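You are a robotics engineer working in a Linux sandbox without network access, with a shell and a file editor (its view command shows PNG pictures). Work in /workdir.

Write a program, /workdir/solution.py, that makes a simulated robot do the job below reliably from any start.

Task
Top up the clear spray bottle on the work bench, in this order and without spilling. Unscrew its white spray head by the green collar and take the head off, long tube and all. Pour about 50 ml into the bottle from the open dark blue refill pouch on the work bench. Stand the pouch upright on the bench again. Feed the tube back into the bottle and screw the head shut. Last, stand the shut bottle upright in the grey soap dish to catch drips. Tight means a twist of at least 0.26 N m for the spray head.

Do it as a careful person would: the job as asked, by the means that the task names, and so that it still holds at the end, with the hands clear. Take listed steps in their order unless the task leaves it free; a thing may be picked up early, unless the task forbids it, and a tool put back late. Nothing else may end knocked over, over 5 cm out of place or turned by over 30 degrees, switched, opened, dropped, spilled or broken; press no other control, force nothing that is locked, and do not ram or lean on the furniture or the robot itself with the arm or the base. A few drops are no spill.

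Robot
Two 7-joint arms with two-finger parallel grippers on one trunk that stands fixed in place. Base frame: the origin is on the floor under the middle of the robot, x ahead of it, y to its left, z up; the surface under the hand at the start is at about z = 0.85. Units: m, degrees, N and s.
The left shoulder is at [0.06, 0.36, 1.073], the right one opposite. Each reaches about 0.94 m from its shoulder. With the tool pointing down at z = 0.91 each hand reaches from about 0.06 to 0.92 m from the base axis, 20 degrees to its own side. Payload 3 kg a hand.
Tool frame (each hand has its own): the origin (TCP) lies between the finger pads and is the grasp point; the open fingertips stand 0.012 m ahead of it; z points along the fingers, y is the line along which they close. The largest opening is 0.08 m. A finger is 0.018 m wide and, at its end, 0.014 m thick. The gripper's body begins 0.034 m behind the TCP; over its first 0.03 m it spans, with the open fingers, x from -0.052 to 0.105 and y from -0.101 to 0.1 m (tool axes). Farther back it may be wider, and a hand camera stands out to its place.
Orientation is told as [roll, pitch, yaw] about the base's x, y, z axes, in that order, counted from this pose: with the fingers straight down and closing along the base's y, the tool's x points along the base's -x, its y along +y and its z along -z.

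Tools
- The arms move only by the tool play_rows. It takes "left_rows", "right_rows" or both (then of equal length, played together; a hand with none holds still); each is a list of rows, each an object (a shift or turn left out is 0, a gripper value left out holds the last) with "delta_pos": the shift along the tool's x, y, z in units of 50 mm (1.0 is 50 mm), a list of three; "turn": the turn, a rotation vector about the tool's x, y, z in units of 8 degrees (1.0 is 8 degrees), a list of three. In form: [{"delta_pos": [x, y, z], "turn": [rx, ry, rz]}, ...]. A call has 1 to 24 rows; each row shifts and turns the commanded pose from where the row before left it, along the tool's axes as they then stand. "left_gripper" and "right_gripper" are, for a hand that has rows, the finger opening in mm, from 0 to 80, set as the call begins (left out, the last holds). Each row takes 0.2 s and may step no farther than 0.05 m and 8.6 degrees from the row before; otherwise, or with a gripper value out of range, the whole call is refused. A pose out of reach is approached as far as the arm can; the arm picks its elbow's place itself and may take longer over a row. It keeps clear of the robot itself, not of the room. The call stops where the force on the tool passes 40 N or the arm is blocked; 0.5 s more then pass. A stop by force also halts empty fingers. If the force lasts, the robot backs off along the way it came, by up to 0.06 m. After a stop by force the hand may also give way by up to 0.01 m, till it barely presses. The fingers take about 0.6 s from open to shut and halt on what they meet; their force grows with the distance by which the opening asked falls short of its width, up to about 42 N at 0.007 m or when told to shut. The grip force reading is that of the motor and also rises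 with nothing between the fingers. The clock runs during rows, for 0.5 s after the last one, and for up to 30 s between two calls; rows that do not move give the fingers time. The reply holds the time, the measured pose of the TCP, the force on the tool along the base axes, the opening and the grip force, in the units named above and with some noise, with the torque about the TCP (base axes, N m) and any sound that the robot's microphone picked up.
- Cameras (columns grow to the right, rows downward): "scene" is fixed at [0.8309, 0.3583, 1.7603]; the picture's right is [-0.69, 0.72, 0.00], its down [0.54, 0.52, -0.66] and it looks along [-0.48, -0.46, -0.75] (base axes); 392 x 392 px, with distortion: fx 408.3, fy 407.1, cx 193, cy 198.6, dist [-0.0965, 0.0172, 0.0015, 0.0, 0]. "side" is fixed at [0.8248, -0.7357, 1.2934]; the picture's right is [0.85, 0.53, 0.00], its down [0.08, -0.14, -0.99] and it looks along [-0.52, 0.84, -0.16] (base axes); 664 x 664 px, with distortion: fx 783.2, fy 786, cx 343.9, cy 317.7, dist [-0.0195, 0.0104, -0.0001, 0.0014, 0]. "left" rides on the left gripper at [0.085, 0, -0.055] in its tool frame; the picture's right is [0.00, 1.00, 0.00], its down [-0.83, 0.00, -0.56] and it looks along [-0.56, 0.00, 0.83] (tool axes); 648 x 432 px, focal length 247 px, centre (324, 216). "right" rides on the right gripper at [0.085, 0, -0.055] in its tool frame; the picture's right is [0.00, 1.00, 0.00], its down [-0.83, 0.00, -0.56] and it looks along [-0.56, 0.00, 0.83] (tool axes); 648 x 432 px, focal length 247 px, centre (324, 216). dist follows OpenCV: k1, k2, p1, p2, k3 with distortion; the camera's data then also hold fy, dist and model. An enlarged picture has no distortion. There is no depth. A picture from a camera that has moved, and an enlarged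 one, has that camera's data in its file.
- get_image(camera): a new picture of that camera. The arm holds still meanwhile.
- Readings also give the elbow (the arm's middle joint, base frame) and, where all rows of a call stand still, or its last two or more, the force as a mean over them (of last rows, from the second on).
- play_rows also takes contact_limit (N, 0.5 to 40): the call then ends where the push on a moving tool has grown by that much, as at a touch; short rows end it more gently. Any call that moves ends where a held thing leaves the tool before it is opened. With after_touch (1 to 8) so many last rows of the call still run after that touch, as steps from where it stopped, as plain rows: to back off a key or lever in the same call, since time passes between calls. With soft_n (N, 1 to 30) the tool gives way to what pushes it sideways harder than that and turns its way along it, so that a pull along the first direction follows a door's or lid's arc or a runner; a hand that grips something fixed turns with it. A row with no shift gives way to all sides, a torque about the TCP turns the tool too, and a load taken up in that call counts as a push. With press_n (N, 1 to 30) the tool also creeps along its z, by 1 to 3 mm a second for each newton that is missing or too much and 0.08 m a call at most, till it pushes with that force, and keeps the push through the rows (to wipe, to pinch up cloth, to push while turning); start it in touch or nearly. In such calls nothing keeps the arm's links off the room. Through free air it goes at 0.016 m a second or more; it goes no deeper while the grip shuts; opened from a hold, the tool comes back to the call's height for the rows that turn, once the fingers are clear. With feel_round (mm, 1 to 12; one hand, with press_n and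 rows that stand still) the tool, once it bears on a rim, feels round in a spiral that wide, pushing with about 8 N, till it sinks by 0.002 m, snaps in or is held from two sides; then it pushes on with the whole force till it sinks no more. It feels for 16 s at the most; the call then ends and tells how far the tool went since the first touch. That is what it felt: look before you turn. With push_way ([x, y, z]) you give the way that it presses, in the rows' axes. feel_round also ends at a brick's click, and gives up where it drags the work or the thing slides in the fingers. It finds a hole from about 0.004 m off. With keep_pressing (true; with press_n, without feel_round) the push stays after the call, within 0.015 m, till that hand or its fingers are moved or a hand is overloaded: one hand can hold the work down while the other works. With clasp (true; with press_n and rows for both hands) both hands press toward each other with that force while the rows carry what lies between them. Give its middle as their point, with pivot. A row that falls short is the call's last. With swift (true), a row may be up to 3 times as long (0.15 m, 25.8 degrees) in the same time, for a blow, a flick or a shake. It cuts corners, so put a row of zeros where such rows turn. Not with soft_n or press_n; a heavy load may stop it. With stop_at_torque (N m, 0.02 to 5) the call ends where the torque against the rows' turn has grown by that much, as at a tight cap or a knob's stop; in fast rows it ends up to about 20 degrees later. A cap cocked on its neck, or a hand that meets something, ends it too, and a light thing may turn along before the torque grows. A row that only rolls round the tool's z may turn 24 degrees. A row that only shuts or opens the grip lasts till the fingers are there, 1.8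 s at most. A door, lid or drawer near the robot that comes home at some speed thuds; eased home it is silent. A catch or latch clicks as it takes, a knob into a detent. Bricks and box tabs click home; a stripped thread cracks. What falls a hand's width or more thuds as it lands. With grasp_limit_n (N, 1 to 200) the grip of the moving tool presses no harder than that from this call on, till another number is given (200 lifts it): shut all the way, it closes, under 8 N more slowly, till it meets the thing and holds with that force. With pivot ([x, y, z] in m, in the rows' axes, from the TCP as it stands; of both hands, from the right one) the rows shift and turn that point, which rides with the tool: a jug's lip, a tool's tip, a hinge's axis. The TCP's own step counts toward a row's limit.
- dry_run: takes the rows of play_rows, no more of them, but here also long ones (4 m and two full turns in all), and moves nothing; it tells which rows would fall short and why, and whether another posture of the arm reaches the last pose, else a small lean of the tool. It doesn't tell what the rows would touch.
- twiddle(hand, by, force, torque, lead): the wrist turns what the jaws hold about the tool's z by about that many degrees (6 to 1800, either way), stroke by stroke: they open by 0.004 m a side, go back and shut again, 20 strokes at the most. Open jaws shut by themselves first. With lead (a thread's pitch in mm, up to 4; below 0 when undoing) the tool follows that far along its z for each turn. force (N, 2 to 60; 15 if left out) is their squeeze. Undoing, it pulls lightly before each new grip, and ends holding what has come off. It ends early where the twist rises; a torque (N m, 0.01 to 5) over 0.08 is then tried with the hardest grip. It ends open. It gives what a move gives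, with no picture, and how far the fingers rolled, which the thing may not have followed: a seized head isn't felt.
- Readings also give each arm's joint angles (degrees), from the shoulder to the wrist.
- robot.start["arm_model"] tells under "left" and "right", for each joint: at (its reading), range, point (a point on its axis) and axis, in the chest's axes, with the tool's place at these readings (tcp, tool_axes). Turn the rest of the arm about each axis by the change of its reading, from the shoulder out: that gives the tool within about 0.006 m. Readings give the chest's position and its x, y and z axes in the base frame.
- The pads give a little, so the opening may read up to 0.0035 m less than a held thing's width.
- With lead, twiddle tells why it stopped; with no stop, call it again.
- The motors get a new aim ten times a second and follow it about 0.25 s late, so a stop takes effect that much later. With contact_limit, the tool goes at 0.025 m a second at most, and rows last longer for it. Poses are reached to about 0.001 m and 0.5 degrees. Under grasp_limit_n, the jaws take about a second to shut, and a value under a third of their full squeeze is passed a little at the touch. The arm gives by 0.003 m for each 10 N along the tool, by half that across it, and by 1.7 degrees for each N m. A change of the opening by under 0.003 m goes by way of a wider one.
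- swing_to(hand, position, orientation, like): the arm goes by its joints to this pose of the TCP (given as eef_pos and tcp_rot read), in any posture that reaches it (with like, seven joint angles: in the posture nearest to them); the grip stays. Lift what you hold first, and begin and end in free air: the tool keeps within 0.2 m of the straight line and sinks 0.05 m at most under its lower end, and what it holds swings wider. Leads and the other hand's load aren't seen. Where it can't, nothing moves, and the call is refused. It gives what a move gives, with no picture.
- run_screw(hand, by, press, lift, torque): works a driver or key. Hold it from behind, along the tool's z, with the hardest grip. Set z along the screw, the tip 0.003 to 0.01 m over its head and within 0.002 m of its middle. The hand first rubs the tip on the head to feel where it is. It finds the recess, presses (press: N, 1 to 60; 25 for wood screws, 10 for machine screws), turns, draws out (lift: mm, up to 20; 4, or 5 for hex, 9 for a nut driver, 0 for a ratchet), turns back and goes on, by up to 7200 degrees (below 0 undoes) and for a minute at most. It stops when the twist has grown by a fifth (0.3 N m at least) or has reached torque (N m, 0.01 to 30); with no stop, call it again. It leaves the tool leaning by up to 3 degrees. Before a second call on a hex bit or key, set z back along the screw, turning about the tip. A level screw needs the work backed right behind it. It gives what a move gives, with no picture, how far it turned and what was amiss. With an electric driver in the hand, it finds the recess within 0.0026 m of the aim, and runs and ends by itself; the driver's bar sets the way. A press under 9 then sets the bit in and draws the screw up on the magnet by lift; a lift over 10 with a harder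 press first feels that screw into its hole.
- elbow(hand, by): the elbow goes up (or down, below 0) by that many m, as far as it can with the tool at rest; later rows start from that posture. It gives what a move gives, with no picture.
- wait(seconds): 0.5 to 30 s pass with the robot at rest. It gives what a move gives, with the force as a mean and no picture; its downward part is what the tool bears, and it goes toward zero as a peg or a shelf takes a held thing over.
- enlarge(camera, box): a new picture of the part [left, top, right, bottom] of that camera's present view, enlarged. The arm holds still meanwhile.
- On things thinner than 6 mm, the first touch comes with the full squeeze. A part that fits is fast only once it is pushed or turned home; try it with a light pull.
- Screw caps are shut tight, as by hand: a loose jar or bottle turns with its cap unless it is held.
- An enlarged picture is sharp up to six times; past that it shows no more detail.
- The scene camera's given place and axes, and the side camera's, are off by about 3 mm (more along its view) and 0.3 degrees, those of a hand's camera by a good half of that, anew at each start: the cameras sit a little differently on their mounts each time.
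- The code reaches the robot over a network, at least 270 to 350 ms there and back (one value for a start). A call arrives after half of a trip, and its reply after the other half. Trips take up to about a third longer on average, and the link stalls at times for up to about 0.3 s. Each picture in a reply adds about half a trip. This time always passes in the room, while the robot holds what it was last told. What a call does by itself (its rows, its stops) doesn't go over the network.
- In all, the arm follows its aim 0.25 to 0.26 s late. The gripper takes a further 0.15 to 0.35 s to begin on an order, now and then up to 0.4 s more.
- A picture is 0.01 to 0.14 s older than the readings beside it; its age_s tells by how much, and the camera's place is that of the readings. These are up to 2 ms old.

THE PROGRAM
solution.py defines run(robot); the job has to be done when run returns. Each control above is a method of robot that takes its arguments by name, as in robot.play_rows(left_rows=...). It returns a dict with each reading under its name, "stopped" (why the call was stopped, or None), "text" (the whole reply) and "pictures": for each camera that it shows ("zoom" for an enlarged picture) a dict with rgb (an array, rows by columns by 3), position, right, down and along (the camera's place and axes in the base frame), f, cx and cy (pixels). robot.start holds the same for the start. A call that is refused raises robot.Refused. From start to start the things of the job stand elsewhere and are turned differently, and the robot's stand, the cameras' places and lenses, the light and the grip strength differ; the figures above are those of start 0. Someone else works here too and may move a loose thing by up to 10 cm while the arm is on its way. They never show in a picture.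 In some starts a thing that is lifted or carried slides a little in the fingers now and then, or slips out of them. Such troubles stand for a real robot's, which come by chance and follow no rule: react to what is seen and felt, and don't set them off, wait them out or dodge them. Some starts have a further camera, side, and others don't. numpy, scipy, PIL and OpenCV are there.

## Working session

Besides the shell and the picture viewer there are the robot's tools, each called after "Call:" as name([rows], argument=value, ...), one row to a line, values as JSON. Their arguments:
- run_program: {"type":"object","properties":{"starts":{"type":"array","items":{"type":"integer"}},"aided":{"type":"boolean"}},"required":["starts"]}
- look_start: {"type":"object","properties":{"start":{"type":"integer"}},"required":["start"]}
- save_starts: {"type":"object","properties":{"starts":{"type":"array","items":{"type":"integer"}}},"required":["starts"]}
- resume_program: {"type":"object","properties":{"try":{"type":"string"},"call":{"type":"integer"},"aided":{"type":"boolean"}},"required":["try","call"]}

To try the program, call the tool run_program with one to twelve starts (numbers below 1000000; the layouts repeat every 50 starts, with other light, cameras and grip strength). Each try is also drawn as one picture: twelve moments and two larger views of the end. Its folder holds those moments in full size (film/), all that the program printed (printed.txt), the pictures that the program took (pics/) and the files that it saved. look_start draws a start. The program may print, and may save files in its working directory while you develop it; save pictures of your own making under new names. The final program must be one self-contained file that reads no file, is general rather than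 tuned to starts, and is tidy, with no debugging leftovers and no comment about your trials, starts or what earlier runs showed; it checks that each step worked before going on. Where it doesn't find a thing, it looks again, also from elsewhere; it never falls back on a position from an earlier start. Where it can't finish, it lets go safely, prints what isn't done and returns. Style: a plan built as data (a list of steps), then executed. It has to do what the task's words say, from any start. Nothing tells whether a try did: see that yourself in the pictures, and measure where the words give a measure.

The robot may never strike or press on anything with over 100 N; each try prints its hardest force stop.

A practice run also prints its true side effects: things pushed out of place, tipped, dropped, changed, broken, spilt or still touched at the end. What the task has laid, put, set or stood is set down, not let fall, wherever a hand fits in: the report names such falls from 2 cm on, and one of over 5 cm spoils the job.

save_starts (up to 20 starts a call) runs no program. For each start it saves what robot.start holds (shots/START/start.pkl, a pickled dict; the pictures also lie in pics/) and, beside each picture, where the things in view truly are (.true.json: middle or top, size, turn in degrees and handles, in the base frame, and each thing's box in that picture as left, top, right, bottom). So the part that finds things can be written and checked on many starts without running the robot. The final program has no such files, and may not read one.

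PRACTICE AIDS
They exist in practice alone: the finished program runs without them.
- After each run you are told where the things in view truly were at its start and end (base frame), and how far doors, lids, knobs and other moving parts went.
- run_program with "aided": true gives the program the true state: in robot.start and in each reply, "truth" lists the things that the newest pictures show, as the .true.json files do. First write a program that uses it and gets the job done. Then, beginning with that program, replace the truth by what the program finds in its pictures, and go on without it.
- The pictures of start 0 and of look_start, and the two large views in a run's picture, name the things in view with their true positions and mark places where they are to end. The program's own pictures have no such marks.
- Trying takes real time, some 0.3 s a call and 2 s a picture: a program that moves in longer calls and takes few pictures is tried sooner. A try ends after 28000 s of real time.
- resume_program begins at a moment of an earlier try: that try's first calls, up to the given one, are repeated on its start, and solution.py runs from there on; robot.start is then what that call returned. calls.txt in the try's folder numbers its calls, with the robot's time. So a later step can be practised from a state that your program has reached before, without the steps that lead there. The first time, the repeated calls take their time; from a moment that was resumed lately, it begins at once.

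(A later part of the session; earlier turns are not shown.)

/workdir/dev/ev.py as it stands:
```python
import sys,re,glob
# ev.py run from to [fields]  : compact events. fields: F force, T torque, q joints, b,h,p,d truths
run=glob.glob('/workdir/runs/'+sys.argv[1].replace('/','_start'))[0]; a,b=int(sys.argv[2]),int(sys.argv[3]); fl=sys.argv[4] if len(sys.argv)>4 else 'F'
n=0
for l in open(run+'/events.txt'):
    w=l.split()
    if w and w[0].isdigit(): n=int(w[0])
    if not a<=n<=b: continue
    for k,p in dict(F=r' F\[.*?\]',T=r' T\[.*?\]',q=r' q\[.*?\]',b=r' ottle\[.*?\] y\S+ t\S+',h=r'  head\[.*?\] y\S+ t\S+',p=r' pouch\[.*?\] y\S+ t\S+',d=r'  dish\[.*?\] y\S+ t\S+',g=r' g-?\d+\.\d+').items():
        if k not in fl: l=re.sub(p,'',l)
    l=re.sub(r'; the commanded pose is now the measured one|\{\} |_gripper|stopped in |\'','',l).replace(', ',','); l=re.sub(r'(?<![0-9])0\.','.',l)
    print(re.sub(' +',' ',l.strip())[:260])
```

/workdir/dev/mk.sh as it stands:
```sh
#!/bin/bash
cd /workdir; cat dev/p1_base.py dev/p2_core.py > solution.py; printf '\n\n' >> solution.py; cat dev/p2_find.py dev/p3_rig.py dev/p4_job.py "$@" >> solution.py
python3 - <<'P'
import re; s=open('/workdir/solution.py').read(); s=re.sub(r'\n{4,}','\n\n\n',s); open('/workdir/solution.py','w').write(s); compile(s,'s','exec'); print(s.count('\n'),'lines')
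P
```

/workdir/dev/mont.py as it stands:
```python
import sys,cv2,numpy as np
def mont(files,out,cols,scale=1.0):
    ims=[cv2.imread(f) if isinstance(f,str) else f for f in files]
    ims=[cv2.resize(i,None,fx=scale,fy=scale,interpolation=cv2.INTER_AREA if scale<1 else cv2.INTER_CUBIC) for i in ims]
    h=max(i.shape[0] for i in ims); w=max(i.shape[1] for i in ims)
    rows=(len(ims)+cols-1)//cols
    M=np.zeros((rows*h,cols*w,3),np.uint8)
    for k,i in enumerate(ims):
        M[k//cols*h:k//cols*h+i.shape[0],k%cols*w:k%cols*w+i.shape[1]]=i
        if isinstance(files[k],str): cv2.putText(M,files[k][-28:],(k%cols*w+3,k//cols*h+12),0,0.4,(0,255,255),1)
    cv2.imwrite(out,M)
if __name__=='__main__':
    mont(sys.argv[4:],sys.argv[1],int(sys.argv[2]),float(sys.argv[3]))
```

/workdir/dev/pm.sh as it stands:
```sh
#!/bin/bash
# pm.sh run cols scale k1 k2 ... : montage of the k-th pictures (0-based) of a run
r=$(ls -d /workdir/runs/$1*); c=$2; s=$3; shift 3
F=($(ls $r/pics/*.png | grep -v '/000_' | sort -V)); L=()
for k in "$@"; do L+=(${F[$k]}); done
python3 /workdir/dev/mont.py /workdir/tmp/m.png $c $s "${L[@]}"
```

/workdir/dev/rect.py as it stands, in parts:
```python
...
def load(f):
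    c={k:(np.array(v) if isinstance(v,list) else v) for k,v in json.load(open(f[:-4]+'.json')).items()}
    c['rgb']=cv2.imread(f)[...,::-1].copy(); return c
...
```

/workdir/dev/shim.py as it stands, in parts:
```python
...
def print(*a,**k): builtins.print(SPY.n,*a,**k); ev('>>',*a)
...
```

Call:
run_program(starts=[0,12,16,18,20,23,25,37,1,2], aided=true)

```text
start 0: the program ran to its end; ended at 708 s after 343 calls; force stops 0; side effects: none; picture: runs/020_start0/film.png
truly, at the start (base frame, m): spray bottle middle [0.462, 0.1, 0.969], turned -90.0 degrees; open refill pouch middle [0.446, -0.179, 0.975], turned 166.0 degrees; bench top top [0.585, -0.02, 0.85], turned -90.0 degrees; soap dish middle [0.612, 0.061, 0.862], turned 53.0 degrees; spray head middle [0.462, 0.1, 0.999], turned -90.0 degrees; spray nozzle middle [0.462, 0.052, 1.12], turned to 90.0 degrees (shut 0.0, open 90.0); trigger middle [0.462, 0.067, 1.088], turned to -0.0 degrees (shut 0.0, open 19.0); junior shampoo bottle middle [0.87, 0.17, 1.439], turned -80.0 degrees; shower gel bottle middle [0.87, 0.06, 1.43], turned -98.0 degrees
truly, at the end (base frame, m): spray bottle middle [0.611, 0.055, 0.978], turned -123.0 degrees; open refill pouch middle [0.4, -0.386, 0.975], turned 79.0 degrees; bench top top [0.585, -0.02, 0.85], turned -90.0 degrees; soap dish middle [0.612, 0.061, 0.862], turned 53.0 degrees
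truly, parts that move: spray nozzle turns from 0 (shut) to 90 (open) degrees: 90 at the start, 90 to 90 on the way, 90 at the end; trigger turns from 0 (shut) to 19 (open) degrees: -0 at the start, -0 to -0 on the way, -0 at the end; middle bench drawer slides from 0 (shut) to 340 (open) mm: 0 at the start, 0 to 0 on the way, 0 at the end; right bench drawer slides from 0 (shut) to 340 (open) mm: 0 at the start, 0 to 0 on the way, 0 at the end
198 [by weight 46.2] 343 Done: poured about 50 ml.

start 12: the program ran to its end; ended at 888 s after 382 calls; force stops 0; side effects: none; picture: runs/020_start12/film.png
truly, at the start (base frame, m): spray bottle middle [0.368, 0.1, 0.969], turned -90.0 degrees; open refill pouch middle [0.41, -0.22, 0.975], turned -94.0 degrees; bench top top [0.585, -0.02, 0.85], turned -90.0 degrees; soap dish middle [0.437, -0.025, 0.862], turned -8.0 degrees; spray head middle [0.368, 0.099, 0.999], turned -90.0 degrees; spray nozzle middle [0.368, 0.052, 1.12], turned to 90.0 degrees (shut 0.0, open 90.0); trigger middle [0.368, 0.066, 1.088], turned to -0.0 degrees (shut 0.0, open 19.0); measuring jug middle [0.579, -0.27, 0.922], turned -120.0 degrees
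truly, at the end (base frame, m): spray bottle middle [0.452, 0.088, 0.969], turned -89.0 degrees; open refill pouch middle [0.391, -0.344, 0.975], turned 81.0 degrees; bench top top [0.585, -0.02, 0.85], turned -90.0 degrees; soap dish middle [0.437, -0.025, 0.862], turned -8.0 degrees
truly, parts that move: spray nozzle turns from 0 (shut) to 90 (open) degrees: 90 at the start, 90 to 90 on the way, 90 at the end; trigger turns from 0 (shut) to 19 (open) degrees: -0 at the start, -0 to -0 on the way, -0 at the end; middle bench drawer slides from 0 (shut) to 340 (open) mm: 0 at the start, 0 to 0 on the way, 0 at the end; right bench drawer slides from 0 (shut) to 340 (open) mm: 0 at the start, 0 to 0 on the way, 0 at the end; left bench drawer slides from 0 (shut) to 340 (open) mm: 0 at the start, 0 to 0 on the way, 0 at the end
194 [by weight 36.5] 222 Setback: the collar is not seen where it was expected.
252 Setback: the collar is not seen where it was expected.
282 Setback: the collar is not seen where it was expected.
312 Setback: the collar is not seen where it was expected.
342 Setback: the collar is not seen where it was expected.
372 Setback: the collar is not seen where it was expected.
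372 Not done: feed the tube back into the bottle; screw the spray head shut; stand the bottle in the soap dish; take the hands away

start 16: the program ran to its end; ended at 735 s after 352 calls; force stops 0; side effects: none; picture: runs/020_start16/film.png
truly, at the start (base frame, m): spray bottle middle [0.626, -0.05, 0.969], turned -90.0 degrees; open refill pouch middle [0.578, -0.176, 0.975], turned 163.0 degrees; bench top top [0.835, -0.17, 0.85], turned -90.0 degrees; soap dish middle [0.669, 0.145, 0.862], turned -8.0 degrees; spray nozzle middle [0.626, -0.098, 1.12], turned to 90.0 degrees (shut 0.0, open 90.0); spray head middle [0.626, -0.05, 0.999], turned -90.0 degrees; trigger middle [0.626, -0.083, 1.088], turned to -0.0 degrees (shut 0.0, open 19.0)
truly, at the end (base frame, m): spray bottle middle [0.67, 0.147, 0.978], turned -20.0 degrees; open refill pouch middle [0.563, -0.385, 0.975], turned 81.0 degrees; bench top top [0.835, -0.17, 0.85], turned -90.0 degrees; soap dish middle [0.669, 0.145, 0.862], turned -8.0 degrees
truly, parts that move: spray nozzle turns from 0 (shut) to 90 (open) degrees: 90 at the start, 90 to 90 on the way, 90 at the end; trigger turns from 0 (shut) to 19 (open) degrees: -0 at the start, -0 to -0 on the way, -0 at the end; utility room light switch turns from -7 (shut) to 7 (open) degrees: 7 at the start, 7 to 7 on the way, 7 at the end; bathroom light switch turns from -7 (shut) to 7 (open) degrees: 7 at the start, 7 to 7 on the way, 7 at the end; middle bench drawer slides from 0 (shut) to 340 (open) mm: 0 at the start, 0 to 0 on the way, 0 at the end; left bench drawer slides from 0 (shut) to 340 (open) mm: 0 at the start, 0 to 0 on the way, 0 at the end; right bench drawer slides from 0 (shut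) to 340 (open) mm: 0 at the start, 0 to 0 on the way, 0 at the end
213 [by weight 43.2] 311 Setback: the soap dish is not seen near where it was.
352 Done: poured about 50 ml.

start 18: the program ran to its end; ended at 737 s after 355 calls; force stops 0; side effects: vial tipped; vial was pushed out of place; picture: runs/020_start18/film.png
truly, at the start (base frame, m): spray bottle middle [0.43, 0.061, 0.969], turned -90.0 degrees; open refill pouch middle [0.364, -0.114, 0.975], turned 14.0 degrees; bench top top [0.585, -0.02, 0.85], turned -90.0 degrees; soap dish middle [0.844, 0.099, 0.862], turned 176.0 degrees; spray head middle [0.43, 0.06, 0.999], turned -90.0 degrees; spray nozzle middle [0.43, 0.013, 1.12], turned to 90.0 degrees (shut 0.0, open 90.0); trigger middle [0.43, 0.027, 1.088], turned to -0.0 degrees (shut 0.0, open 19.0); lid middle [0.87, -0.19, 1.39], turned -80.0 degrees; clay mask jar middle [0.87, -0.19, 1.367], turned -80.0 degrees; mouthwash bottle middle [0.87, -0.06, 1.448], turned -89.0 degrees; junior shampoo bottle middle [0.87, 0.17, 1.439], turned -80.0 degrees
truly, at the end (base frame, m): spray bottle middle [0.848, 0.104, 0.978], turned -13.0 degrees; open refill pouch middle [0.4, -0.386, 0.975], turned 79.0 degrees; bench top top [0.585, -0.02, 0.85], turned -90.0 degrees; soap dish middle [0.844, 0.099, 0.862], turned 176.0 degrees
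truly, parts that move: spray nozzle turns from 0 (shut) to 90 (open) degrees: 90 at the start, 90 to 90 on the way, 90 at the end; trigger turns from 0 (shut) to 19 (open) degrees: -0 at the start, -0 to -0 on the way, -0 at the end; shower gel bottle flip lid turns from 0 (shut) to 150 (open) degrees: -0 at the start, -0 to -0 on the way, -0 at the end; middle bench drawer slides from 0 (shut) to 340 (open) mm: 0 at the start, 0 to 0 on the way, 0 at the end; junior shampoo bottle flip lid turns from 0 (shut) to 150 (open) degrees: -0 at the start, -0 to -0 on the way, -0 at the end; soap dispenser pump slides from 0 (shut) to 13 (open) mm: -0 at the start, -0 to -0 on the way, -0 at the end
213 [by weight 62.4] 355 Done: poured about 51 ml.

start 20: the program ran to its end; ended at 701 s after 337 calls; force stops 0; side effects: none; picture: runs/020_start20/film.png
truly, at the start (base frame, m): spray bottle middle [0.486, 0.1, 0.969], turned -90.0 degrees; open refill pouch middle [0.6, -0.08, 0.975], turned 63.0 degrees; bench top top [0.585, -0.02, 0.85], turned -90.0 degrees; soap dish middle [0.695, 0.1, 0.862], turned 168.0 degrees; spray nozzle middle [0.486, 0.052, 1.12], turned to 90.0 degrees (shut 0.0, open 90.0); spray head middle [0.486, 0.1, 0.999], turned -90.0 degrees; trigger middle [0.486, 0.067, 1.088], turned to -0.0 degrees (shut 0.0, open 19.0); clay mask jar middle [0.87, -0.19, 1.367], turned -80.0 degrees; lid middle [0.87, -0.19, 1.39], turned -80.0 degrees; junior shampoo bottle middle [0.87, 0.17, 1.439], turned -80.0 degrees; mouthwash bottle middle [0.87, -0.06, 1.448], turned -89.0 degrees; fabric softener middle [0.87, 0.5, 1.473], turned -98.0 degrees
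truly, at the end (base frame, m): spray bottle middle [0.692, 0.095, 0.978], turned -17.0 degrees; open refill pouch middle [0.399, -0.388, 0.975], turned 80.0 degrees; bench top top [0.585, -0.02, 0.85], turned -90.0 degrees; soap dish middle [0.695, 0.1, 0.862], turned 168.0 degrees
truly, parts that move: spray nozzle turns from 0 (shut) to 90 (open) degrees: 90 at the start, 90 to 90 on the way, 90 at the end; trigger turns from 0 (shut) to 19 (open) degrees: -0 at the start, -0 to -0 on the way, -0 at the end; middle bench drawer slides from 0 (shut) to 340 (open) mm: 0 at the start, 0 to 0 on the way, 0 at the end; right bench drawer slides from 0 (shut) to 340 (open) mm: 0 at the start, 0 to 0 on the way, 0 at the end; soap dispenser pump slides from 0 (shut) to 13 (open) mm: -0 at the start, -0 to -0 on the way, -0 at the end; shower gel bottle flip lid turns from 0 (shut) to 150 (open) degrees: -0 at the start, -0 to -0 on the way, -0 at the end
199 [by weight 55.9] 337 Done: poured about 50 ml.

start 23: the program ran to its end; ended at 761 s after 367 calls; force stops 0; side effects: none; picture: runs/020_start23/film.png
truly, at the start (base frame, m): spray bottle middle [0.63, 0.145, 0.969], turned -90.0 degrees; open refill pouch middle [0.609, -0.297, 0.975], turned -91.0 degrees; bench top top [0.785, 0.08, 0.85], turned -90.0 degrees; soap dish middle [0.722, 0.058, 0.862], turned -95.0 degrees; spray head middle [0.63, 0.144, 0.999], turned -90.0 degrees; spray nozzle middle [0.63, 0.097, 1.12], turned to 90.0 degrees (shut 0.0, open 90.0); trigger middle [0.63, 0.111, 1.088], turned to -0.0 degrees (shut 0.0, open 19.0)
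truly, at the end (base frame, m): spray bottle middle [0.724, 0.058, 0.978], turned -87.0 degrees; open refill pouch middle [0.503, -0.391, 0.975], turned 80.0 degrees; bench top top [0.785, 0.08, 0.85], turned -90.0 degrees; soap dish middle [0.722, 0.058, 0.862], turned -95.0 degrees
truly, parts that move: spray nozzle turns from 0 (shut) to 90 (open) degrees: 90 at the start, 90 to 90 on the way, 90 at the end; trigger turns from 0 (shut) to 19 (open) degrees: -0 at the start, -0 to -0 on the way, -0 at the end; right bench drawer slides from 0 (shut) to 340 (open) mm: 0 at the start, 0 to 0 on the way, 0 at the end; middle bench drawer slides from 0 (shut) to 340 (open) mm: 0 at the start, 0 to 0 on the way, 0 at the end
16 Setback: a move of the right hand was stopped: stopped in row 8 (right hand): the held thing left the tool; the commanded pose is now the measured one.
219 [by weight 48.6] 367 Done: poured about 50 ml.

start 25: the program ran to its end; ended at 938 s after 455 calls; force stops 0; side effects: none; picture: runs/020_start25/film.png
truly, at the start (base frame, m): spray bottle middle [0.359, 0.05, 0.969], turned -90.0 degrees; open refill pouch middle [0.521, -0.036, 0.975], turned -55.0 degrees; bench top top [0.585, -0.07, 0.85], turned -90.0 degrees; soap dish middle [0.377, 0.211, 0.862], turned -41.0 degrees; spray nozzle middle [0.359, 0.002, 1.12], turned to 90.0 degrees (shut 0.0, open 90.0); trigger middle [0.359, 0.016, 1.088], turned to -0.0 degrees (shut 0.0, open 19.0); spray head middle [0.359, 0.049, 0.999], turned -90.0 degrees; soda crystals tub middle [0.87, 0.28, 1.405], turned -89.0 degrees; fabric softener middle [0.87, 0.45, 1.473], turned -98.0 degrees; junior shampoo bottle middle [0.87, 0.12, 1.439], turned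 -80.0 degrees; shower gel bottle middle [0.87, 0.01, 1.43], turned -98.0 degrees
truly, at the end (base frame, m): spray bottle middle [0.381, 0.209, 0.978], turned -28.0 degrees; open refill pouch middle [0.398, -0.379, 0.975], turned 79.0 degrees; bench top top [0.585, -0.07, 0.85], turned -90.0 degrees; soap dish middle [0.377, 0.211, 0.862], turned -41.0 degrees; spray head middle [0.381, 0.209, 1.009], turned -36.0 degrees; spray nozzle middle [0.419, 0.181, 1.129], turned to 90.0 degrees (shut 0.0, open 90.0); trigger middle [0.408, 0.19, 1.098], turned to -0.0 degrees (shut 0.0, open 19.0)
truly, parts that move: spray nozzle turns from 0 (shut) to 90 (open) degrees: 90 at the start, 90 to 90 on the way, 90 at the end; trigger turns from 0 (shut) to 19 (open) degrees: -0 at the start, -0 to -0 on the way, -0 at the end; middle bench drawer slides from 0 (shut) to 340 (open) mm: 0 at the start, 0 to 0 on the way, 0 at the end; right bench drawer slides from 0 (shut) to 340 (open) mm: 0 at the start, 0 to 0 on the way, 0 at the end; left bench drawer slides from 0 (shut) to 340 (open) mm: 0 at the start, 0 to 0 on the way, 0 at the end
157 Setback: the pouch has slid in the fingers.
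166 [by weight 6.6] 186 Setback: the right hand has lost its hold.
262 [by weight 54.0] 399 Setback: the bottle has slid in the fingers.
455 Done: poured about 51 ml.

start 37: the program ran to its end; ended at 681 s after 329 calls; force stops 0; side effects: none; picture: runs/020_start37/film.png
truly, at the start (base frame, m): spray bottle middle [0.36, 0.1, 0.969], turned -90.0 degrees; open refill pouch middle [0.531, 0.011, 0.975], turned 41.0 degrees; bench top top [0.585, -0.02, 0.85], turned -90.0 degrees; soap dish middle [0.437, 0.359, 0.862], turned -36.0 degrees; spray nozzle middle [0.36, 0.052, 1.12], turned to 90.0 degrees (shut 0.0, open 90.0); spray head middle [0.36, 0.099, 0.999], turned -90.0 degrees; trigger middle [0.36, 0.066, 1.088], turned to -0.0 degrees (shut 0.0, open 19.0); soda crystals tub middle [0.87, 0.33, 1.405], turned -89.0 degrees; lid middle [0.87, 0.33, 1.466], turned -89.0 degrees; junior shampoo bottle middle [0.87, 0.17, 1.439], turned -80.0 degrees
truly, at the end (base frame, m): spray bottle middle [0.437, 0.361, 0.978], turned -33.0 degrees; open refill pouch middle [0.361, -0.365, 0.975], turned 80.0 degrees; bench top top [0.585, -0.02, 0.85], turned -90.0 degrees; soap dish middle [0.437, 0.359, 0.862], turned -36.0 degrees; spray head middle [0.437, 0.361, 1.009], turned -43.0 degrees; spray nozzle middle [0.472, 0.328, 1.129], turned to 90.0 degrees (shut 0.0, open 90.0); trigger middle [0.461, 0.338, 1.098], turned to -0.0 degrees (shut 0.0, open 19.0)
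truly, parts that move: spray nozzle turns from 0 (shut) to 90 (open) degrees: 90 at the start, 90 to 90 on the way, 90 at the end; trigger turns from 0 (shut) to 19 (open) degrees: -0 at the start, -0 to -0 on the way, -0 at the end; middle bench drawer slides from 0 (shut) to 340 (open) mm: 0 at the start, 0 to 0 on the way, 0 at the end; right bench drawer slides from 0 (shut) to 340 (open) mm: 0 at the start, 0 to 0 on the way, 0 at the end; left bench drawer slides from 0 (shut) to 340 (open) mm: 0 at the start, 0 to 0 on the way, 0 at the end
199 [by weight 39.1] 329 Done: poured about 50 ml.

start 1: the program ran to its end; ended at 735 s after 350 calls; force stops 0; side effects: none; picture: runs/020_start1/film.png
truly, at the start (base frame, m): spray bottle middle [0.523, 0.05, 0.969], turned -90.0 degrees; open refill pouch middle [0.376, -0.17, 0.975], turned 22.0 degrees; bench top top [0.635, -0.07, 0.85], turned -90.0 degrees; soap dish middle [0.646, 0.082, 0.862], turned 12.0 degrees; spray head middle [0.523, 0.049, 0.999], turned -90.0 degrees; spray nozzle middle [0.523, 0.002, 1.12], turned to 90.0 degrees (shut 0.0, open 90.0); trigger middle [0.523, 0.016, 1.088], turned to -0.0 degrees (shut 0.0, open 19.0); junior shampoo bottle middle [0.92, 0.12, 1.439], turned -80.0 degrees; soda crystals tub middle [0.92, 0.28, 1.405], turned -89.0 degrees
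truly, at the end (base frame, m): spray bottle middle [0.644, 0.08, 0.978], turned 12.0 degrees; open refill pouch middle [0.402, -0.383, 0.975], turned 80.0 degrees; bench top top [0.635, -0.07, 0.85], turned -90.0 degrees; soap dish middle [0.646, 0.082, 0.862], turned 12.0 degrees
truly, parts that move: spray nozzle turns from 0 (shut) to 90 (open) degrees: 90 at the start, 90 to 90 on the way, 90 at the end; trigger turns from 0 (shut) to 19 (open) degrees: -0 at the start, -0 to -0 on the way, -0 at the end; middle bench drawer slides from 0 (shut) to 340 (open) mm: 0 at the start, 0 to 0 on the way, 0 at the end; right bench drawer slides from 0 (shut) to 340 (open) mm: 0 at the start, 0 to 0 on the way, 0 at the end; left bench drawer slides from 0 (shut) to 340 (open) mm: 0 at the start, 0 to 0 on the way, 0 at the end
198 [by weight 34.1] 350 Done: poured about 50 ml.

start 2: the program ran to its end; ended at 682 s after 332 calls; force stops 0; side effects: none; picture: runs/020_start2/film.png
truly, at the start (base frame, m): spray bottle middle [0.48, 0.004, 0.969], turned -90.0 degrees; open refill pouch middle [0.434, -0.334, 0.975], turned -132.0 degrees; bench top top [0.635, -0.07, 0.85], turned -90.0 degrees; soap dish middle [0.694, -0.021, 0.862], turned 116.0 degrees; spray head middle [0.48, 0.004, 0.999], turned -90.0 degrees; spray nozzle middle [0.48, -0.044, 1.12], turned to 90.0 degrees (shut 0.0, open 90.0); trigger middle [0.48, -0.029, 1.088], turned to -0.0 degrees (shut 0.0, open 19.0)
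truly, at the end (base frame, m): spray bottle middle [0.692, -0.023, 0.978], turned -62.0 degrees; open refill pouch middle [0.399, -0.384, 0.975], turned 80.0 degrees; bench top top [0.635, -0.07, 0.85], turned -90.0 degrees; soap dish middle [0.694, -0.021, 0.862], turned 116.0 degrees
truly, parts that move: spray nozzle turns from 0 (shut) to 90 (open) degrees: 90 at the start, 90 to 90 on the way, 90 at the end; trigger turns from 0 (shut) to 19 (open) degrees: -0 at the start, -0 to -0 on the way, -0 at the end; right bench drawer slides from 0 (shut) to 340 (open) mm: 0 at the start, 0 to 0 on the way, 0 at the end; middle bench drawer slides from 0 (shut) to 340 (open) mm: 0 at the start, 0 to 0 on the way, 0 at the end; left bench drawer slides from 0 (shut) to 340 (open) mm: 0 at the start, 0 to 0 on the way, 0 at the end; junior shampoo bottle flip lid turns from 0 (shut) to 150 (open) degrees: -0 at the start, -0 to -0 on the way, -0 at the end
198 [by weight 49.6] 332 Done: poured about 51 ml.
```

```bash
cd /workdir; dev/mk.sh; grep -h "SEE held" runs/020_start*/events.txt; python3 dev/ev.py 020/12 208 223 h | cut -c1-170; grep -h "SEE nozzle" runs/020_start*/events.txt | cut -c12- | tr '\n' '|'
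```

```text
1303 lines
SEE held [52, 53] [0.4526, 0.0519, 0.0, 0.064] 0.43  err [0.6, -1.1] 10
SEE held [52, 53] [0.4534, 0.049, 0.0, 0.0631] 0.43  err [0.4, 0.0] 12
SEE held [53, 54] [0.5324, 0.2562, 0.0, -0.0144] 0.19  err [119.4, 111.2] -14
SEE held [63, 64] [0.4528, 0.0922, 0.0, 0.0612] 0.12 NONE err [35.8, -47.8] -9
SEE held [73, 74] [0.5211, 0.2399, 0.0, -0.0048] 0.18  err [108.1, 94.9] -14
SEE held [83, 84] [0.5314, 0.2549, 0.0, -0.0125] 0.19  err [117.4, 111.9] -13
SEE held [93, 94] [0.4516, 0.0924, 0.0, 0.0623] 0.12 NONE err [35.6, -47.6] -9
SEE held [103, 104] [0.4521, 0.0917, 0.0, 0.0621] 0.12 NONE err [36.1, -49.3] -9
SEE held [55, 56] [0.5651, 0.0484, 0.0, 0.0639] 0.44  err [-0.9, -1.6] 15
SEE held [55, 56] [0.4417, 0.0523, 0.0, 0.0633] 0.43  err [0.7, 0.3] 2
SEE held [52, 53] [0.4412, 0.0482, 0.0, 0.0624] 0.43  err [-0.8, -0.8] 7
SEE held [52, 53] [0.4484, 0.0464, 0.0, 0.0613] 0.41  err [-1.6, -0.6] 13
SEE held [59, 60] [0.5142, 0.0507, 0.0, 0.061] 0.41  err [0.2, -2.3] 5
SEE held [70, 71] [0.4369, 0.0544, 0.0, 0.0597] 0.46  err [-1.1, -0.6] 8
SEE held [52, 53] [0.4495, 0.066, 0.0, 0.0629] 0.42  err [0.5, -1.0] 17
209 453.8 R [.4922,.0196,1.1096] w.0337 | head[.409,.137,1.298] y9.0 t53
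SEE neck [49,50] [.4521,.0882,739.8934,.0] .27 err [.1,.2] 109
SEE tip [49,50] [.4278,.0345,739.8934,.278] .2 err [-24.2,-53.5] 109
211 456.4 L [.4447,.0856,1.3452] w.0321 | head[.405,.142,1.307] y14.0 t61
212 457.9 R [.492,.0196,1.1098] w.0337 | head[.405,.142,1.307] y14.0 t61
214 461.2 R [.4117,.0191,1.1106] w.0337 | head[.406,.142,1.307] y14.0 t61
SEE neck [51,52] [.4523,.0879,739.8934,.0] .26 err [.3,-.1] 109
SEE tip [51,52] [.4279,.0339,739.8934,.278] .21 err [-24.1,-54.1] 109
216 466.2 {contact_limit: 2} L [.469,.1402,1.3452] w.0321 | head[.43,.196,1.307] y14.0 t61
217 470.4 {contact_limit: 2} L [.4687,.1389,1.2862] w.0321 | head[.429,.196,1.248] y14.0 t62
218 474.6 L [.452,.0877,1.1395] w.0321 | head[.413,.144,1.102] y14.0 t62
== seat_collar 218
219 476.0 R [.412,.0189,1.1105] w.0337 | head[.413,.144,1.102] y14.0 t62
221 479.3 R [.492,.0194,1.1096] w.0337 | head[.413,.145,1.102] y14.0 t62
SEE neck [53,54] [.4522,.0879,739.8934,.0] .27 err [.2,-.1] 109
SEE held [53,54] [.5324,.2562,.0,-.0144] .19 err [119.4,111.2] -14
>> Setback: the collar is not seen where it was expected.
223 485.4 L [.4477,.0858,1.3451] w.0321 | head[.409,.142,1.307] y13.0 t61
62 0.77 -57 -5|63 0.88 -57 -4|62 0.56 36 -5|63 0.59 36 -5|70 0.29 30 -5|71 0.63 30 -5|65 0.49 36 -5|66 0.34 36 -5|62 0.45 -9 -5|63 0.41 -6 -4|62 0.65 39 -5|63 0.66 39 -5|69 0.69 -30 -5|70 0.68 -30 -5|80 0.17 36 -5|87 0.47 39 -5|88 0.72 39 -5|62 0.45 15 -5|63 0.53 15 -5|
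```

```bash
cd /workdir; grep "==" runs/020_start12/events.txt | head -16 | tr '\n' ' '; echo; python3 dev/ev.py 020/12 101 112 hF | cut -c1-170;  python3 dev/ev.py 020/12 202 208 hF | cut -c1-170; ls runs/020_start12/film
```

```text
== survey 0 == make_room 8 == park_pouch 9 == centre_bottle 24 == unscrew 39 == take_head_off 106 == hold_head_aside 113 == park_pouch 113 == sight_neck 113 == take_pouch 117 == pour 131 == stand_pouch 185 == park_pouch 199 == feed_tube 199 == seat_collar 218 == feed_tube 229 
102 221.4 {left: 48} L [.4551,.09,1.0819] F[-1.3,.2,.4] w.0482 | head[.454,.089,1.003] y-59.0 t0
103 223.6 {left: 0,grasp_limit_n: 200} L [.455,.0902,1.0811] F[-1.5,.2,.8] w.0322 | head[.454,.089,1.003] y-59.0 t1
104 227.4 L [.4548,.0908,1.0828] F[.7,.2,.6] w.0322 R [.445,.0753,.96] F[.5,-.6,.1] w.0495 | head[.455,.09,1.005] y-9.0 t0
105 229.2 L [.4554,.0902,1.0877] F[-.5,.6,.4] w.0322 | head[.456,.089,1.009] y-9.0 t0
106 wait L F[-.57,.48,-.18] R F[.02,-.46,.31]
== take_head_off 106
107 234.2 L [.454,.0904,1.2166] F[-.1,-.1,-2.1] w.0322 | head[.455,.09,1.138] y-9.0 t0
108 237.8 L [.4528,.091,1.3444] F[.1,-.8,-.2] w.0322 | head[.453,.09,1.266] y-9.0 t0
109 242.2 L [.4265,.282,1.3449] F[-.6,.1,-.2] w.0322 | head[.426,.281,1.267] y-68.0 t0
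110 246.6 L [.4171,.3514,1.1295] F[.3,-.6,-.7] w.0322 | head[.417,.35,1.051] y-89.0 t0
111 249.4 R [.4531,.0718,.96] F[-.1,.7,1.0] w.0495 | head[.416,.35,1.051] y-89.0 t0
112 251.1 {right: 80,grasp_limit_n: 200} R [.4531,.0718,.96] F[.5,.3,.1] w.0798 | head[.416,.35,1.051] y-89.0 t0
202 442.8 R [.4901,.0192,1.1095] F[-.6,-.5,.4] w.0337 | head[.418,.125,1.282] y2.0 t38
204 446.1 R [.4114,.0189,1.1102] F[-.2,.6,-.1] w.0337 | head[.417,.125,1.282] y2.0 t38
SEE neck [47,48] [.4521,.0881,739.8934,.0] .26 err [.1,.1] 109
SEE tip [47,48] [.4868,.0396,739.8934,.278] .19 err [34.8,-48.4] 109
206 449.1 L [.4453,.0851,1.3449] F[.1,.2,.1] w.0321 | head[.409,.137,1.298] y9.0 t53
207 450.6 R [.4114,.0191,1.1102] F[-.4,.4,.6] w.0337 | head[.409,.137,1.297] y9.0 t53
00_0s.png
01_41s.png
02_71s.png
03_111s.png
04_156s.png
05_198s.png
06_274s.png
07_347s.png
08_490s.png
09_682s.png
10_761s.png
11_888s.png
```

View /workdir/runs/020_start12/film.png

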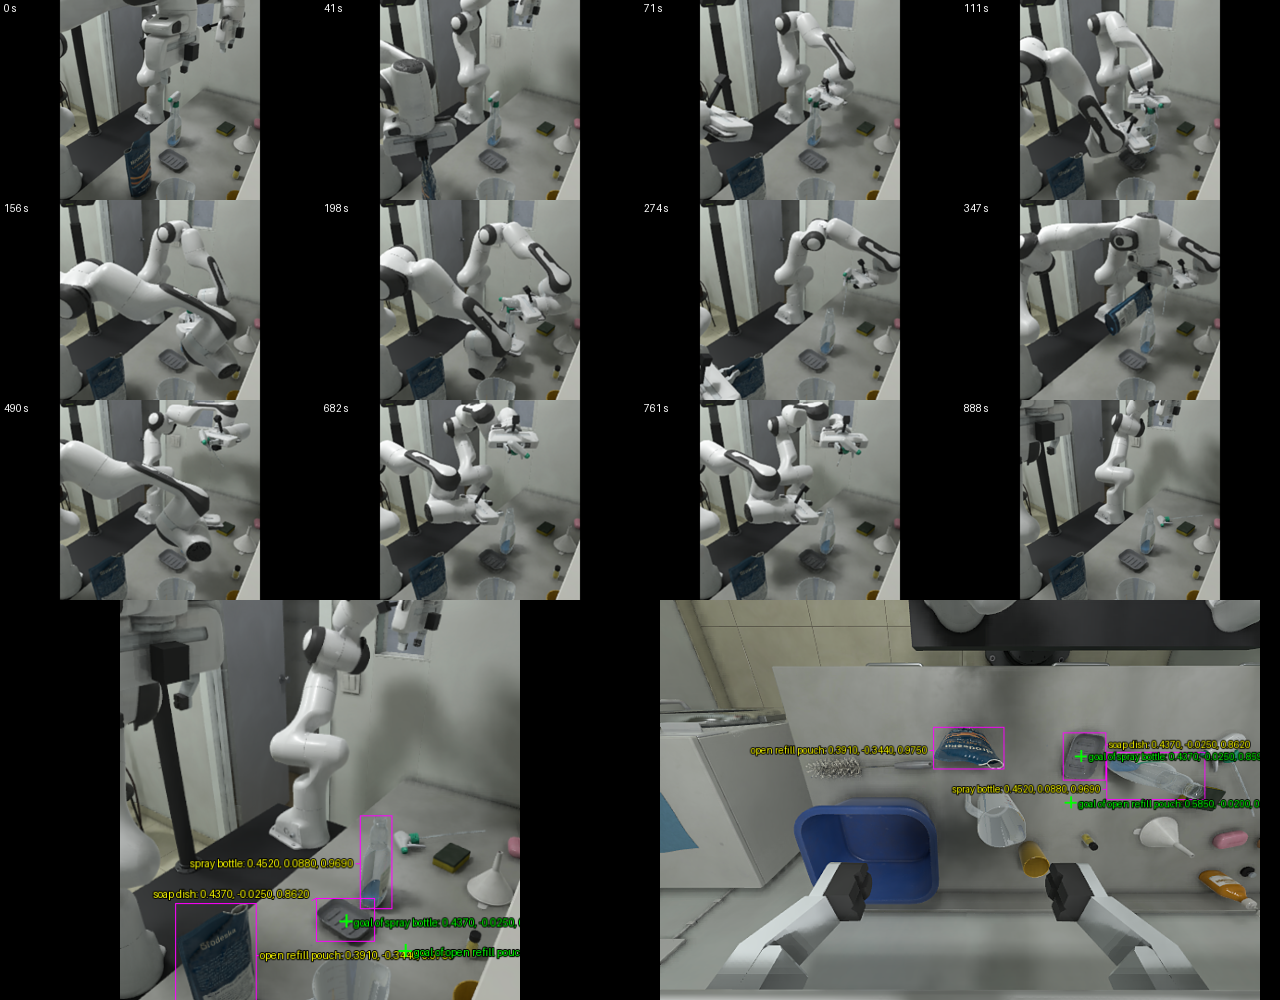

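```bash
cd /workdir; python3 dev/ev.py 020/12 112 202 h | grep head | awk '{k=$(NF-2) $(NF-1) $NF; if(k!=p) print; p=k}' | cut -c1-150; for s in 0 1 2 16 18 20 23 25 37; do echo -n "$s: "; grep -h "SEE tip" runs/020_start$s/events.txt | sed -E 's/.*\] ([0-9.]+) .*err (\[.*\]).*/\1 \2/' | tr '\n' ' '; grep -A1 "== seat_collar" runs/020_start$s/events.txt | grep -o "head\[.*" | cut -d' ' -f4,5; done; python3 dev/mont.py tmp/m.png 3 0.7 runs/020_start12/film/06* runs/020_start12/film/07* runs/020_start0/film/07*
```

```text
112 251.1 {right: 80,grasp_limit_n: 200} R [.4531,.0718,.96] w.0798 | head[.416,.35,1.051] y-89.0 t0
113 254.1 R [.4559,.0104,1.0825] w.0798 | head[.417,.35,1.051] y-89.0 t0
== hold_head_aside 113
114 256.5 R [.4963,.021,1.11] w.0798 | head[.416,.35,1.051] y-89.0 t0
120 268.6 R [.3722,-.4702,1.0831] w.0798 | head[.416,.351,1.051] y-89.0 t0
122 272.6 {right: 34} R [.3849,-.3925,1.0817] w.0338 | head[.417,.35,1.051] y-89.0 t0
123 274.3 {right: 0,grasp_limit_n: 200} R [.3847,-.3924,1.0816] w.0019 | head[.416,.35,1.051] y-89.0 t0
134 304.0 R [.4256,-.0653,1.1718] w.0019 | head[.417,.35,1.051] y-89.0 t0
135 308.8 R [.4419,.0261,1.2079] w.0019 | head[.416,.35,1.051] y-89.0 t0
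138 312.4 R [.4467,.0553,1.1979] w.0019 | head[.417,.35,1.051] y-89.0 t0
147 328.2 R [.4474,.0637,1.1982] w.0019 | head[.417,.35,1.051] y-88.0 t0
200 433.4 L [.4246,.2805,1.3453] w.0325 | head[.444,.324,1.283] y-56.0 t38
201 437.8 L [.4445,.0854,1.3446] w.0325 | head[.417,.125,1.282] y2.0 t38
202 442.8 R [.4901,.0192,1.1095] w.0337 | head[.418,.125,1.282] y2.0 t38
0: 0.54 [1.2, -4.1] y-10.0 t0
1: 0.57 [-1.2, -2.6] y-12.0 t0
2: 0.51 [-3.6, -1.4] y-7.0 t0
16: 0.49 [-0.8, -1.7] y-15.0 t0
18: 0.52 [2.3, -3.8] y-2.0 t0
20: 0.49 [-2.0, -4.9] y-12.0 t0
23: 0.46 [-3.8, 1.3] y-5.0 t2
25: 0.54 [-3.2, -2.4] y-8.0 t0
37: 0.5 [0.7, -6.4] y-17.0 t0
```

View /workdir/tmp/m.png

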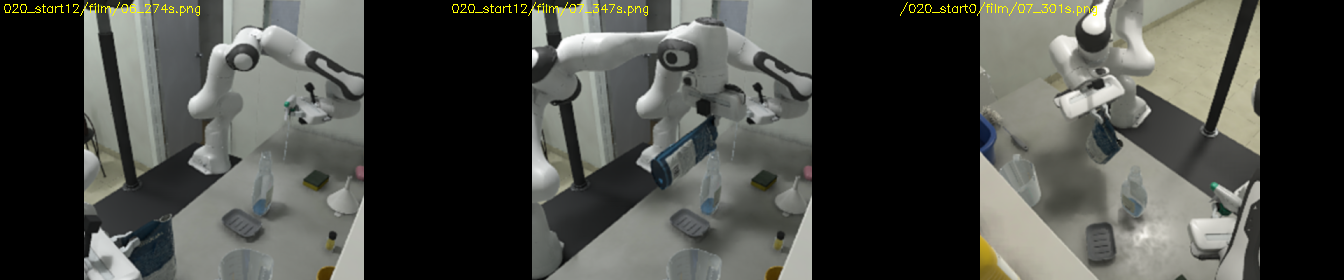

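```bash
cd /workdir; python3 dev/ev.py 020/23 14 17 pF | cut -c1-190; echo; python3 dev/ev.py 020/25 149 187 p | grep -v "wait\|L \[" | cut -c1-130 | sed -n '1,6p;$p' ; python3 dev/ev.py 020/25 185 187 p| cut -c1-130; echo;  python3 dev/ev.py 020/25 397 404 b | cut -c1-130; echo; python3 dev/slides.py '020*' | cut -c1-200; python3 dev/ev.py 020/16 310 322 d | grep SEE; python3 dev/ev.py 020/18 340 355 b | grep -v dry| cut -c1-130
```

```text
14 28.0 {right: 0,grasp_limit_n: 200} R [.6072,-.2966,1.0838] F[.8,.7,.6] w.0016 | pouch[.607,-.297,.976] y-90.0 t0
15 29.9 R [.6069,-.2967,1.1149] F[.6,.4,-.5] w.0016 | pouch[.607,-.297,1.006] y-90.0 t0
16 32.4 R [.5152,-.3848,1.1142] F[.4,-.6,-.2] w.0001 STOP row 8 (right hand): the held thing left the tool | pouch[.579,-.328,.975] y-89.0 t0
>> Setback: a move of the right hand was stopped: row 8 (right hand): the held thing left the tool.
17 34.0 {right: 34,grasp_limit_n: 200} R [.5155,-.3847,1.1144] F[.0,-.2,-.2] w.0342 | pouch[.579,-.328,.975] y-89.0 t0

SEE level 30 64.6
SEE seat 31 [1.1,-.2,-.0] .86
SEE neck [32] [.4416,.0522,739.8886,.0] .33 err [2.6,-.8] 106
153 348.3 R [.4344,.0298,1.2012] w.0017 | pouch[.419,-.058,1.131] y80.0 t75
SEE level 33 67.5
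SEE seat 34 [5.8,-.6,-.1] .94
187 434.7 {right: 34,grasp_limit_n: 200} R [.3967,-.4171,1.1213] w.0342 | pouch[.4,-.382,.975] y81.0 t0
185 430.9 {right: 0,grasp_limit_n: 200} R [.3963,-.4185,1.0818] w.0018 | pouch[.403,-.375,.976] y81.0 t0
186 433.0 R [.3966,-.4172,1.1214] w.0002 | pouch[.4,-.382,.975] y81.0 t0
>> Setback: the right hand has lost its hold.
187 434.7 {right: 34,grasp_limit_n: 200} R [.3967,-.4171,1.1213] w.0342 | pouch[.4,-.382,.975] y81.0 t0

397 856.3 {left: 0,grasp_limit_n: 200} L [.4434,.0478,1.0809] w.0325 | ottle[.443,.048,.969] y-87.0 t0
398 858.4 L [.4438,.0488,1.12] w.0325 | ottle[.443,.048,1.008] y-87.0 t0
SEE nozzle 80 .17 36 -5
>> Setback: the bottle has slid in the fingers.
400 863.0 {contact_limit: 2.5} L [.4421,.0477,1.0913] w.0325 | ottle[.442,.047,.98] y-87.0 t0
401 865.6 {contact_limit: 2.5} L [.443,.0474,1.081] w.0325 STOP row 8 (left hand): the force on the tool changed by as much as was
402 867.3 {left: 48,grasp_limit_n: 200} L [.443,.0474,1.081] w.0476 | ottle[.442,.046,.969] y-87.0 t0
403 869.4 L [.4955,.1076,1.0815] w.0476 | ottle[.442,.046,.969] y-87.0 t0
404 873.8 {left: 80} L [.3603,.3807,1.4197] w.0795 | ottle[.442,.046,.969] y-87.0 t0

/020_start0: 109R:ottle slid 3 t0; 
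/020_start1: 
020_start12: 380:head MOVED [ 52.  29. -80.] -26deg; 
020_start16: 
020_start18: 
/020_start2: 
020_start20: 
020_start23: 16R:ottle slid 452 t0; 
020_start25: 186R:ottle slid 382 t0; 
020_start37: 
SEE dish [63] [.6671,.1457,-4.8974,.0] .29 NONE err [-1.9,.7] 3
SEE head [64,65,66,67] [.565,.0483,260.2969,.0] .51 err [1.0,1.3] -3
SEE bottle [64,65,66,67] [.567,.0511,285.3927,.0] .19 err [3.0,4.1] 14
SEE pouch [64,65,66,67] [.5635,-.3846,81.3702,.0] .47 err [.5,.4] 0
SEE dish [64,65,66,67] [.6681,.1461,171.8277,.0] .59 err [-.9,1.1] 180
SEE dish [68] [.6689,.1457,174.9033,.0] .3 err [-.1,.7] -177
340 703.8 L [.4377,.0506,1.1187] w.0325 | ottle[.438,.049,1.008] y-91.0 t0
SEE nozzle 65 .49 36 -5
342 708.5 L [.6672,-.0424,1.1182] w.0325 | ottle[.668,-.043,1.008] y-34.0 t0
343 712.7 L [.8422,.1009,1.1195] w.0325 | ottle[.844,.1,1.009] y-11.0 t0
SEE nozzle 66 .34 36 -5
345 714.6 {right: 80} R [.3799,-.2004,1.4203] w.0798 | ottle[.843,.1,1.009] y-11.0 t0
SEE dish [67] [.8431,.1004,174.7222,.0] .52 err [-.9,1.4] -1
347 718.9 {contact_limit: 2.5} L [.8428,.0999,1.0959] w.0325 | ottle[.844,.099,.986] y-11.0 t0
348 721.2 {contact_limit: 2.5} L [.8418,.0994,1.0887] w.0325 STOP row 7 (left hand): the force on the tool changed by as much as w
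349 722.8 {left: 48,grasp_limit_n: 200} L [.8418,.0995,1.0887] w.0482 | ottle[.848,.104,.978] y-13.0 t0
350 724.8 L [.786,.1566,1.0884] w.0482 | ottle[.848,.104,.978] y-13.0 t0
SEE collar [68] [.8464,.1032,360.0,.009] .42 err [-1.6,-.8] 6
== clear_hands 351
352 727.4 L [.6451,.1568,1.0891] w.0482 | ottle[.848,.104,.978] y-13.0 t0
353 731.0 {left: 80} L [.5281,.2491,1.321] w.0801 | ottle[.848,.104,.978] y-13.0 t0
354 734.6 {left: 80} L [.3611,.3809,1.4208] w.0801 | ottle[.848,.104,.978] y-13.0 t0
355 736.6 {right: 80} R [.3594,-.3606,1.4195] w.0798 | ottle[.848,.104,.978] y-13.0 t0
>> Done: poured about 51 ml.
```

```bash
cd /workdir; cat dev/t_room.py; python3 - <<'E'
import glob,json
for s in (18,):
    T={}
    for f in glob.glob(f'/workdir/shots/{s}/pics/*.true.json'):
        for t in json.load(open(f))['things']: T[t['name']]=t
    for n,t in T.items():
        if 'foot_top_z' in t and abs(t['foot_top_z'][0]-.85)<.01: print(n,t['centre'][:2],t['size'],end='; ')
E
python3 dev/ev.py 020/25 144 160 p | grep "R \[" | grep -v wait| cut -c1-130
```

```text
exec(open('/workdir/dev/data.py').read())
out=[]
for n,V,a,T,l in cases('dish',sys.argv[1]):
    if len(V)<4 or l['pics'][0]>0: continue
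    B,P,D=[np.r_[xyy(T,k),0] for k in('spray bottle','open refill pouch','soap dish')]
    t=time.time(); R=Room(V,[B,P,D]); W=R.work_spot(D); S=R.pouch_spot(W,D); A=R.spot_aside(B,P,D); r=R.route(P,S,[B,D],B); r2=R.route(B,W,[D])
    b=T['bench top']['top']; print(n,'front %.3f (%.3f) wall %.3f (%.3f)'%(R.front,b[0]-.345,R.wall,b[1]+.77),W.round(2).tolist(),S.round(2).tolist(),round(time.time()-t,1))
    im=cv2.applyColorMap(np.uint8(np.clip(R.distances/0.15,0,1)**.5*255),cv2.COLORMAP_BONE)
    px=lambda p:tuple(int(v) for v in ((p[:2]-R.cells[0,0])/R.CELL)[::-1])
    for t in T.values():
        if 'centre' in t and 0.85<t['centre'][2]<0.99: cv2.putText(im,t['name'].split()[-1],px(np.array(t['centre'])),0,0.35,(0,160,0),1)
    for q in ([P]+r,[B]+r2,[B,A]): cv2.polylines(im,[np.int32([px(p) for p in q])],False,(0,0,255) if len(q)>2 else (255,0,0))
    cv2.circle(im,px(W),4,(0,0,255)); out.append(label(im,n))
mont(out,'tmp/m.png',3)
spray bottle [0.43, 0.061] [0.095, 0.053, 0.238]; open refill pouch [0.364, -0.114] [0.126, 0.056, 0.251]; soap dish [0.844, 0.099] [0.125, 0.09, 0.024]; 147 338.6 R [.4329,.0275,1.2007] w.0017 | pouch[.417,-.064,1.134] y79.0 t77
153 348.3 R [.4344,.0298,1.2012] w.0017 | pouch[.419,-.058,1.131] y80.0 t75
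158 357.7 R [.4164,-.0697,1.192] w.0017 | pouch[.412,-.093,1.081] y80.0 t35
159 363.2 R [.4026,-.2089,1.1382] w.0017 | pouch[.409,-.173,1.03] y80.0 t4
160 368.7 R [.3908,-.4359,1.1199] w.0017 | pouch[.4,-.383,1.02] y80.0 t5
```

```bash
cd /workdir; sed -i 's/r2=R.route(B,W,\[D\])/r2=R.route(W,D,[np.r_[S,80,0]])/; s/\[B\]+r2/[W]+r2/; s/mont(out,.tmp\/m.png.,3)/mont(out,"tmp\/m.png",4,0.9)/' dev/t_room.py; python3 dev/t_room.py '020*' | tr '\n' ';'; cp tmp/m.png tmp/m1.png; dev/pm.sh 020_start18 2 1 63 67; python3 dev/mont.py tmp/m2.png 1 1 tmp/m1.png tmp/m.png
```

```text
020/0:0 front 0.220 (0.240) wall 0.784 (0.750) [0.45, 0.05] [0.4, -0.39] 0.2;020/1:0 front 0.272 (0.290) wall 0.736 (0.700) [0.45, 0.05] [0.4, -0.39] 0.1;020/12:0 front 0.224 (0.240) wall 0.784 (0.750) [0.45, 0.09] [0.39, -0.35] 0.2;020/16:0 front 0.472 (0.490) wall 0.632 (0.600) [0.57, 0.05] [0.56, -0.39] 0.2;020/18:0 front 0.224 (0.240) wall 0.788 (0.750) [0.45, 0.05] [0.4, -0.39] 0.2;020/2:0 front 0.276 (0.290) wall 0.736 (0.700) [0.45, 0.05] [0.4, -0.39] 0.1;020/20:0 front 0.220 (0.240) wall 0.784 (0.750) [0.45, 0.05] [0.4, -0.39] 0.1;020/23:0 front 0.424 (0.440) wall 0.884 (0.850) [0.52, 0.05] [0.51, -0.39] 0.2;020/25:0 front 0.224 (0.240) wall 0.732 (0.700) [0.45, 0.05] [0.4, -0.39] 0.1;020/37:0 front 0.224 (0.240) wall 0.788 (0.750) [0.45, 0.07] [0.36, -0.37] 0.2;
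```

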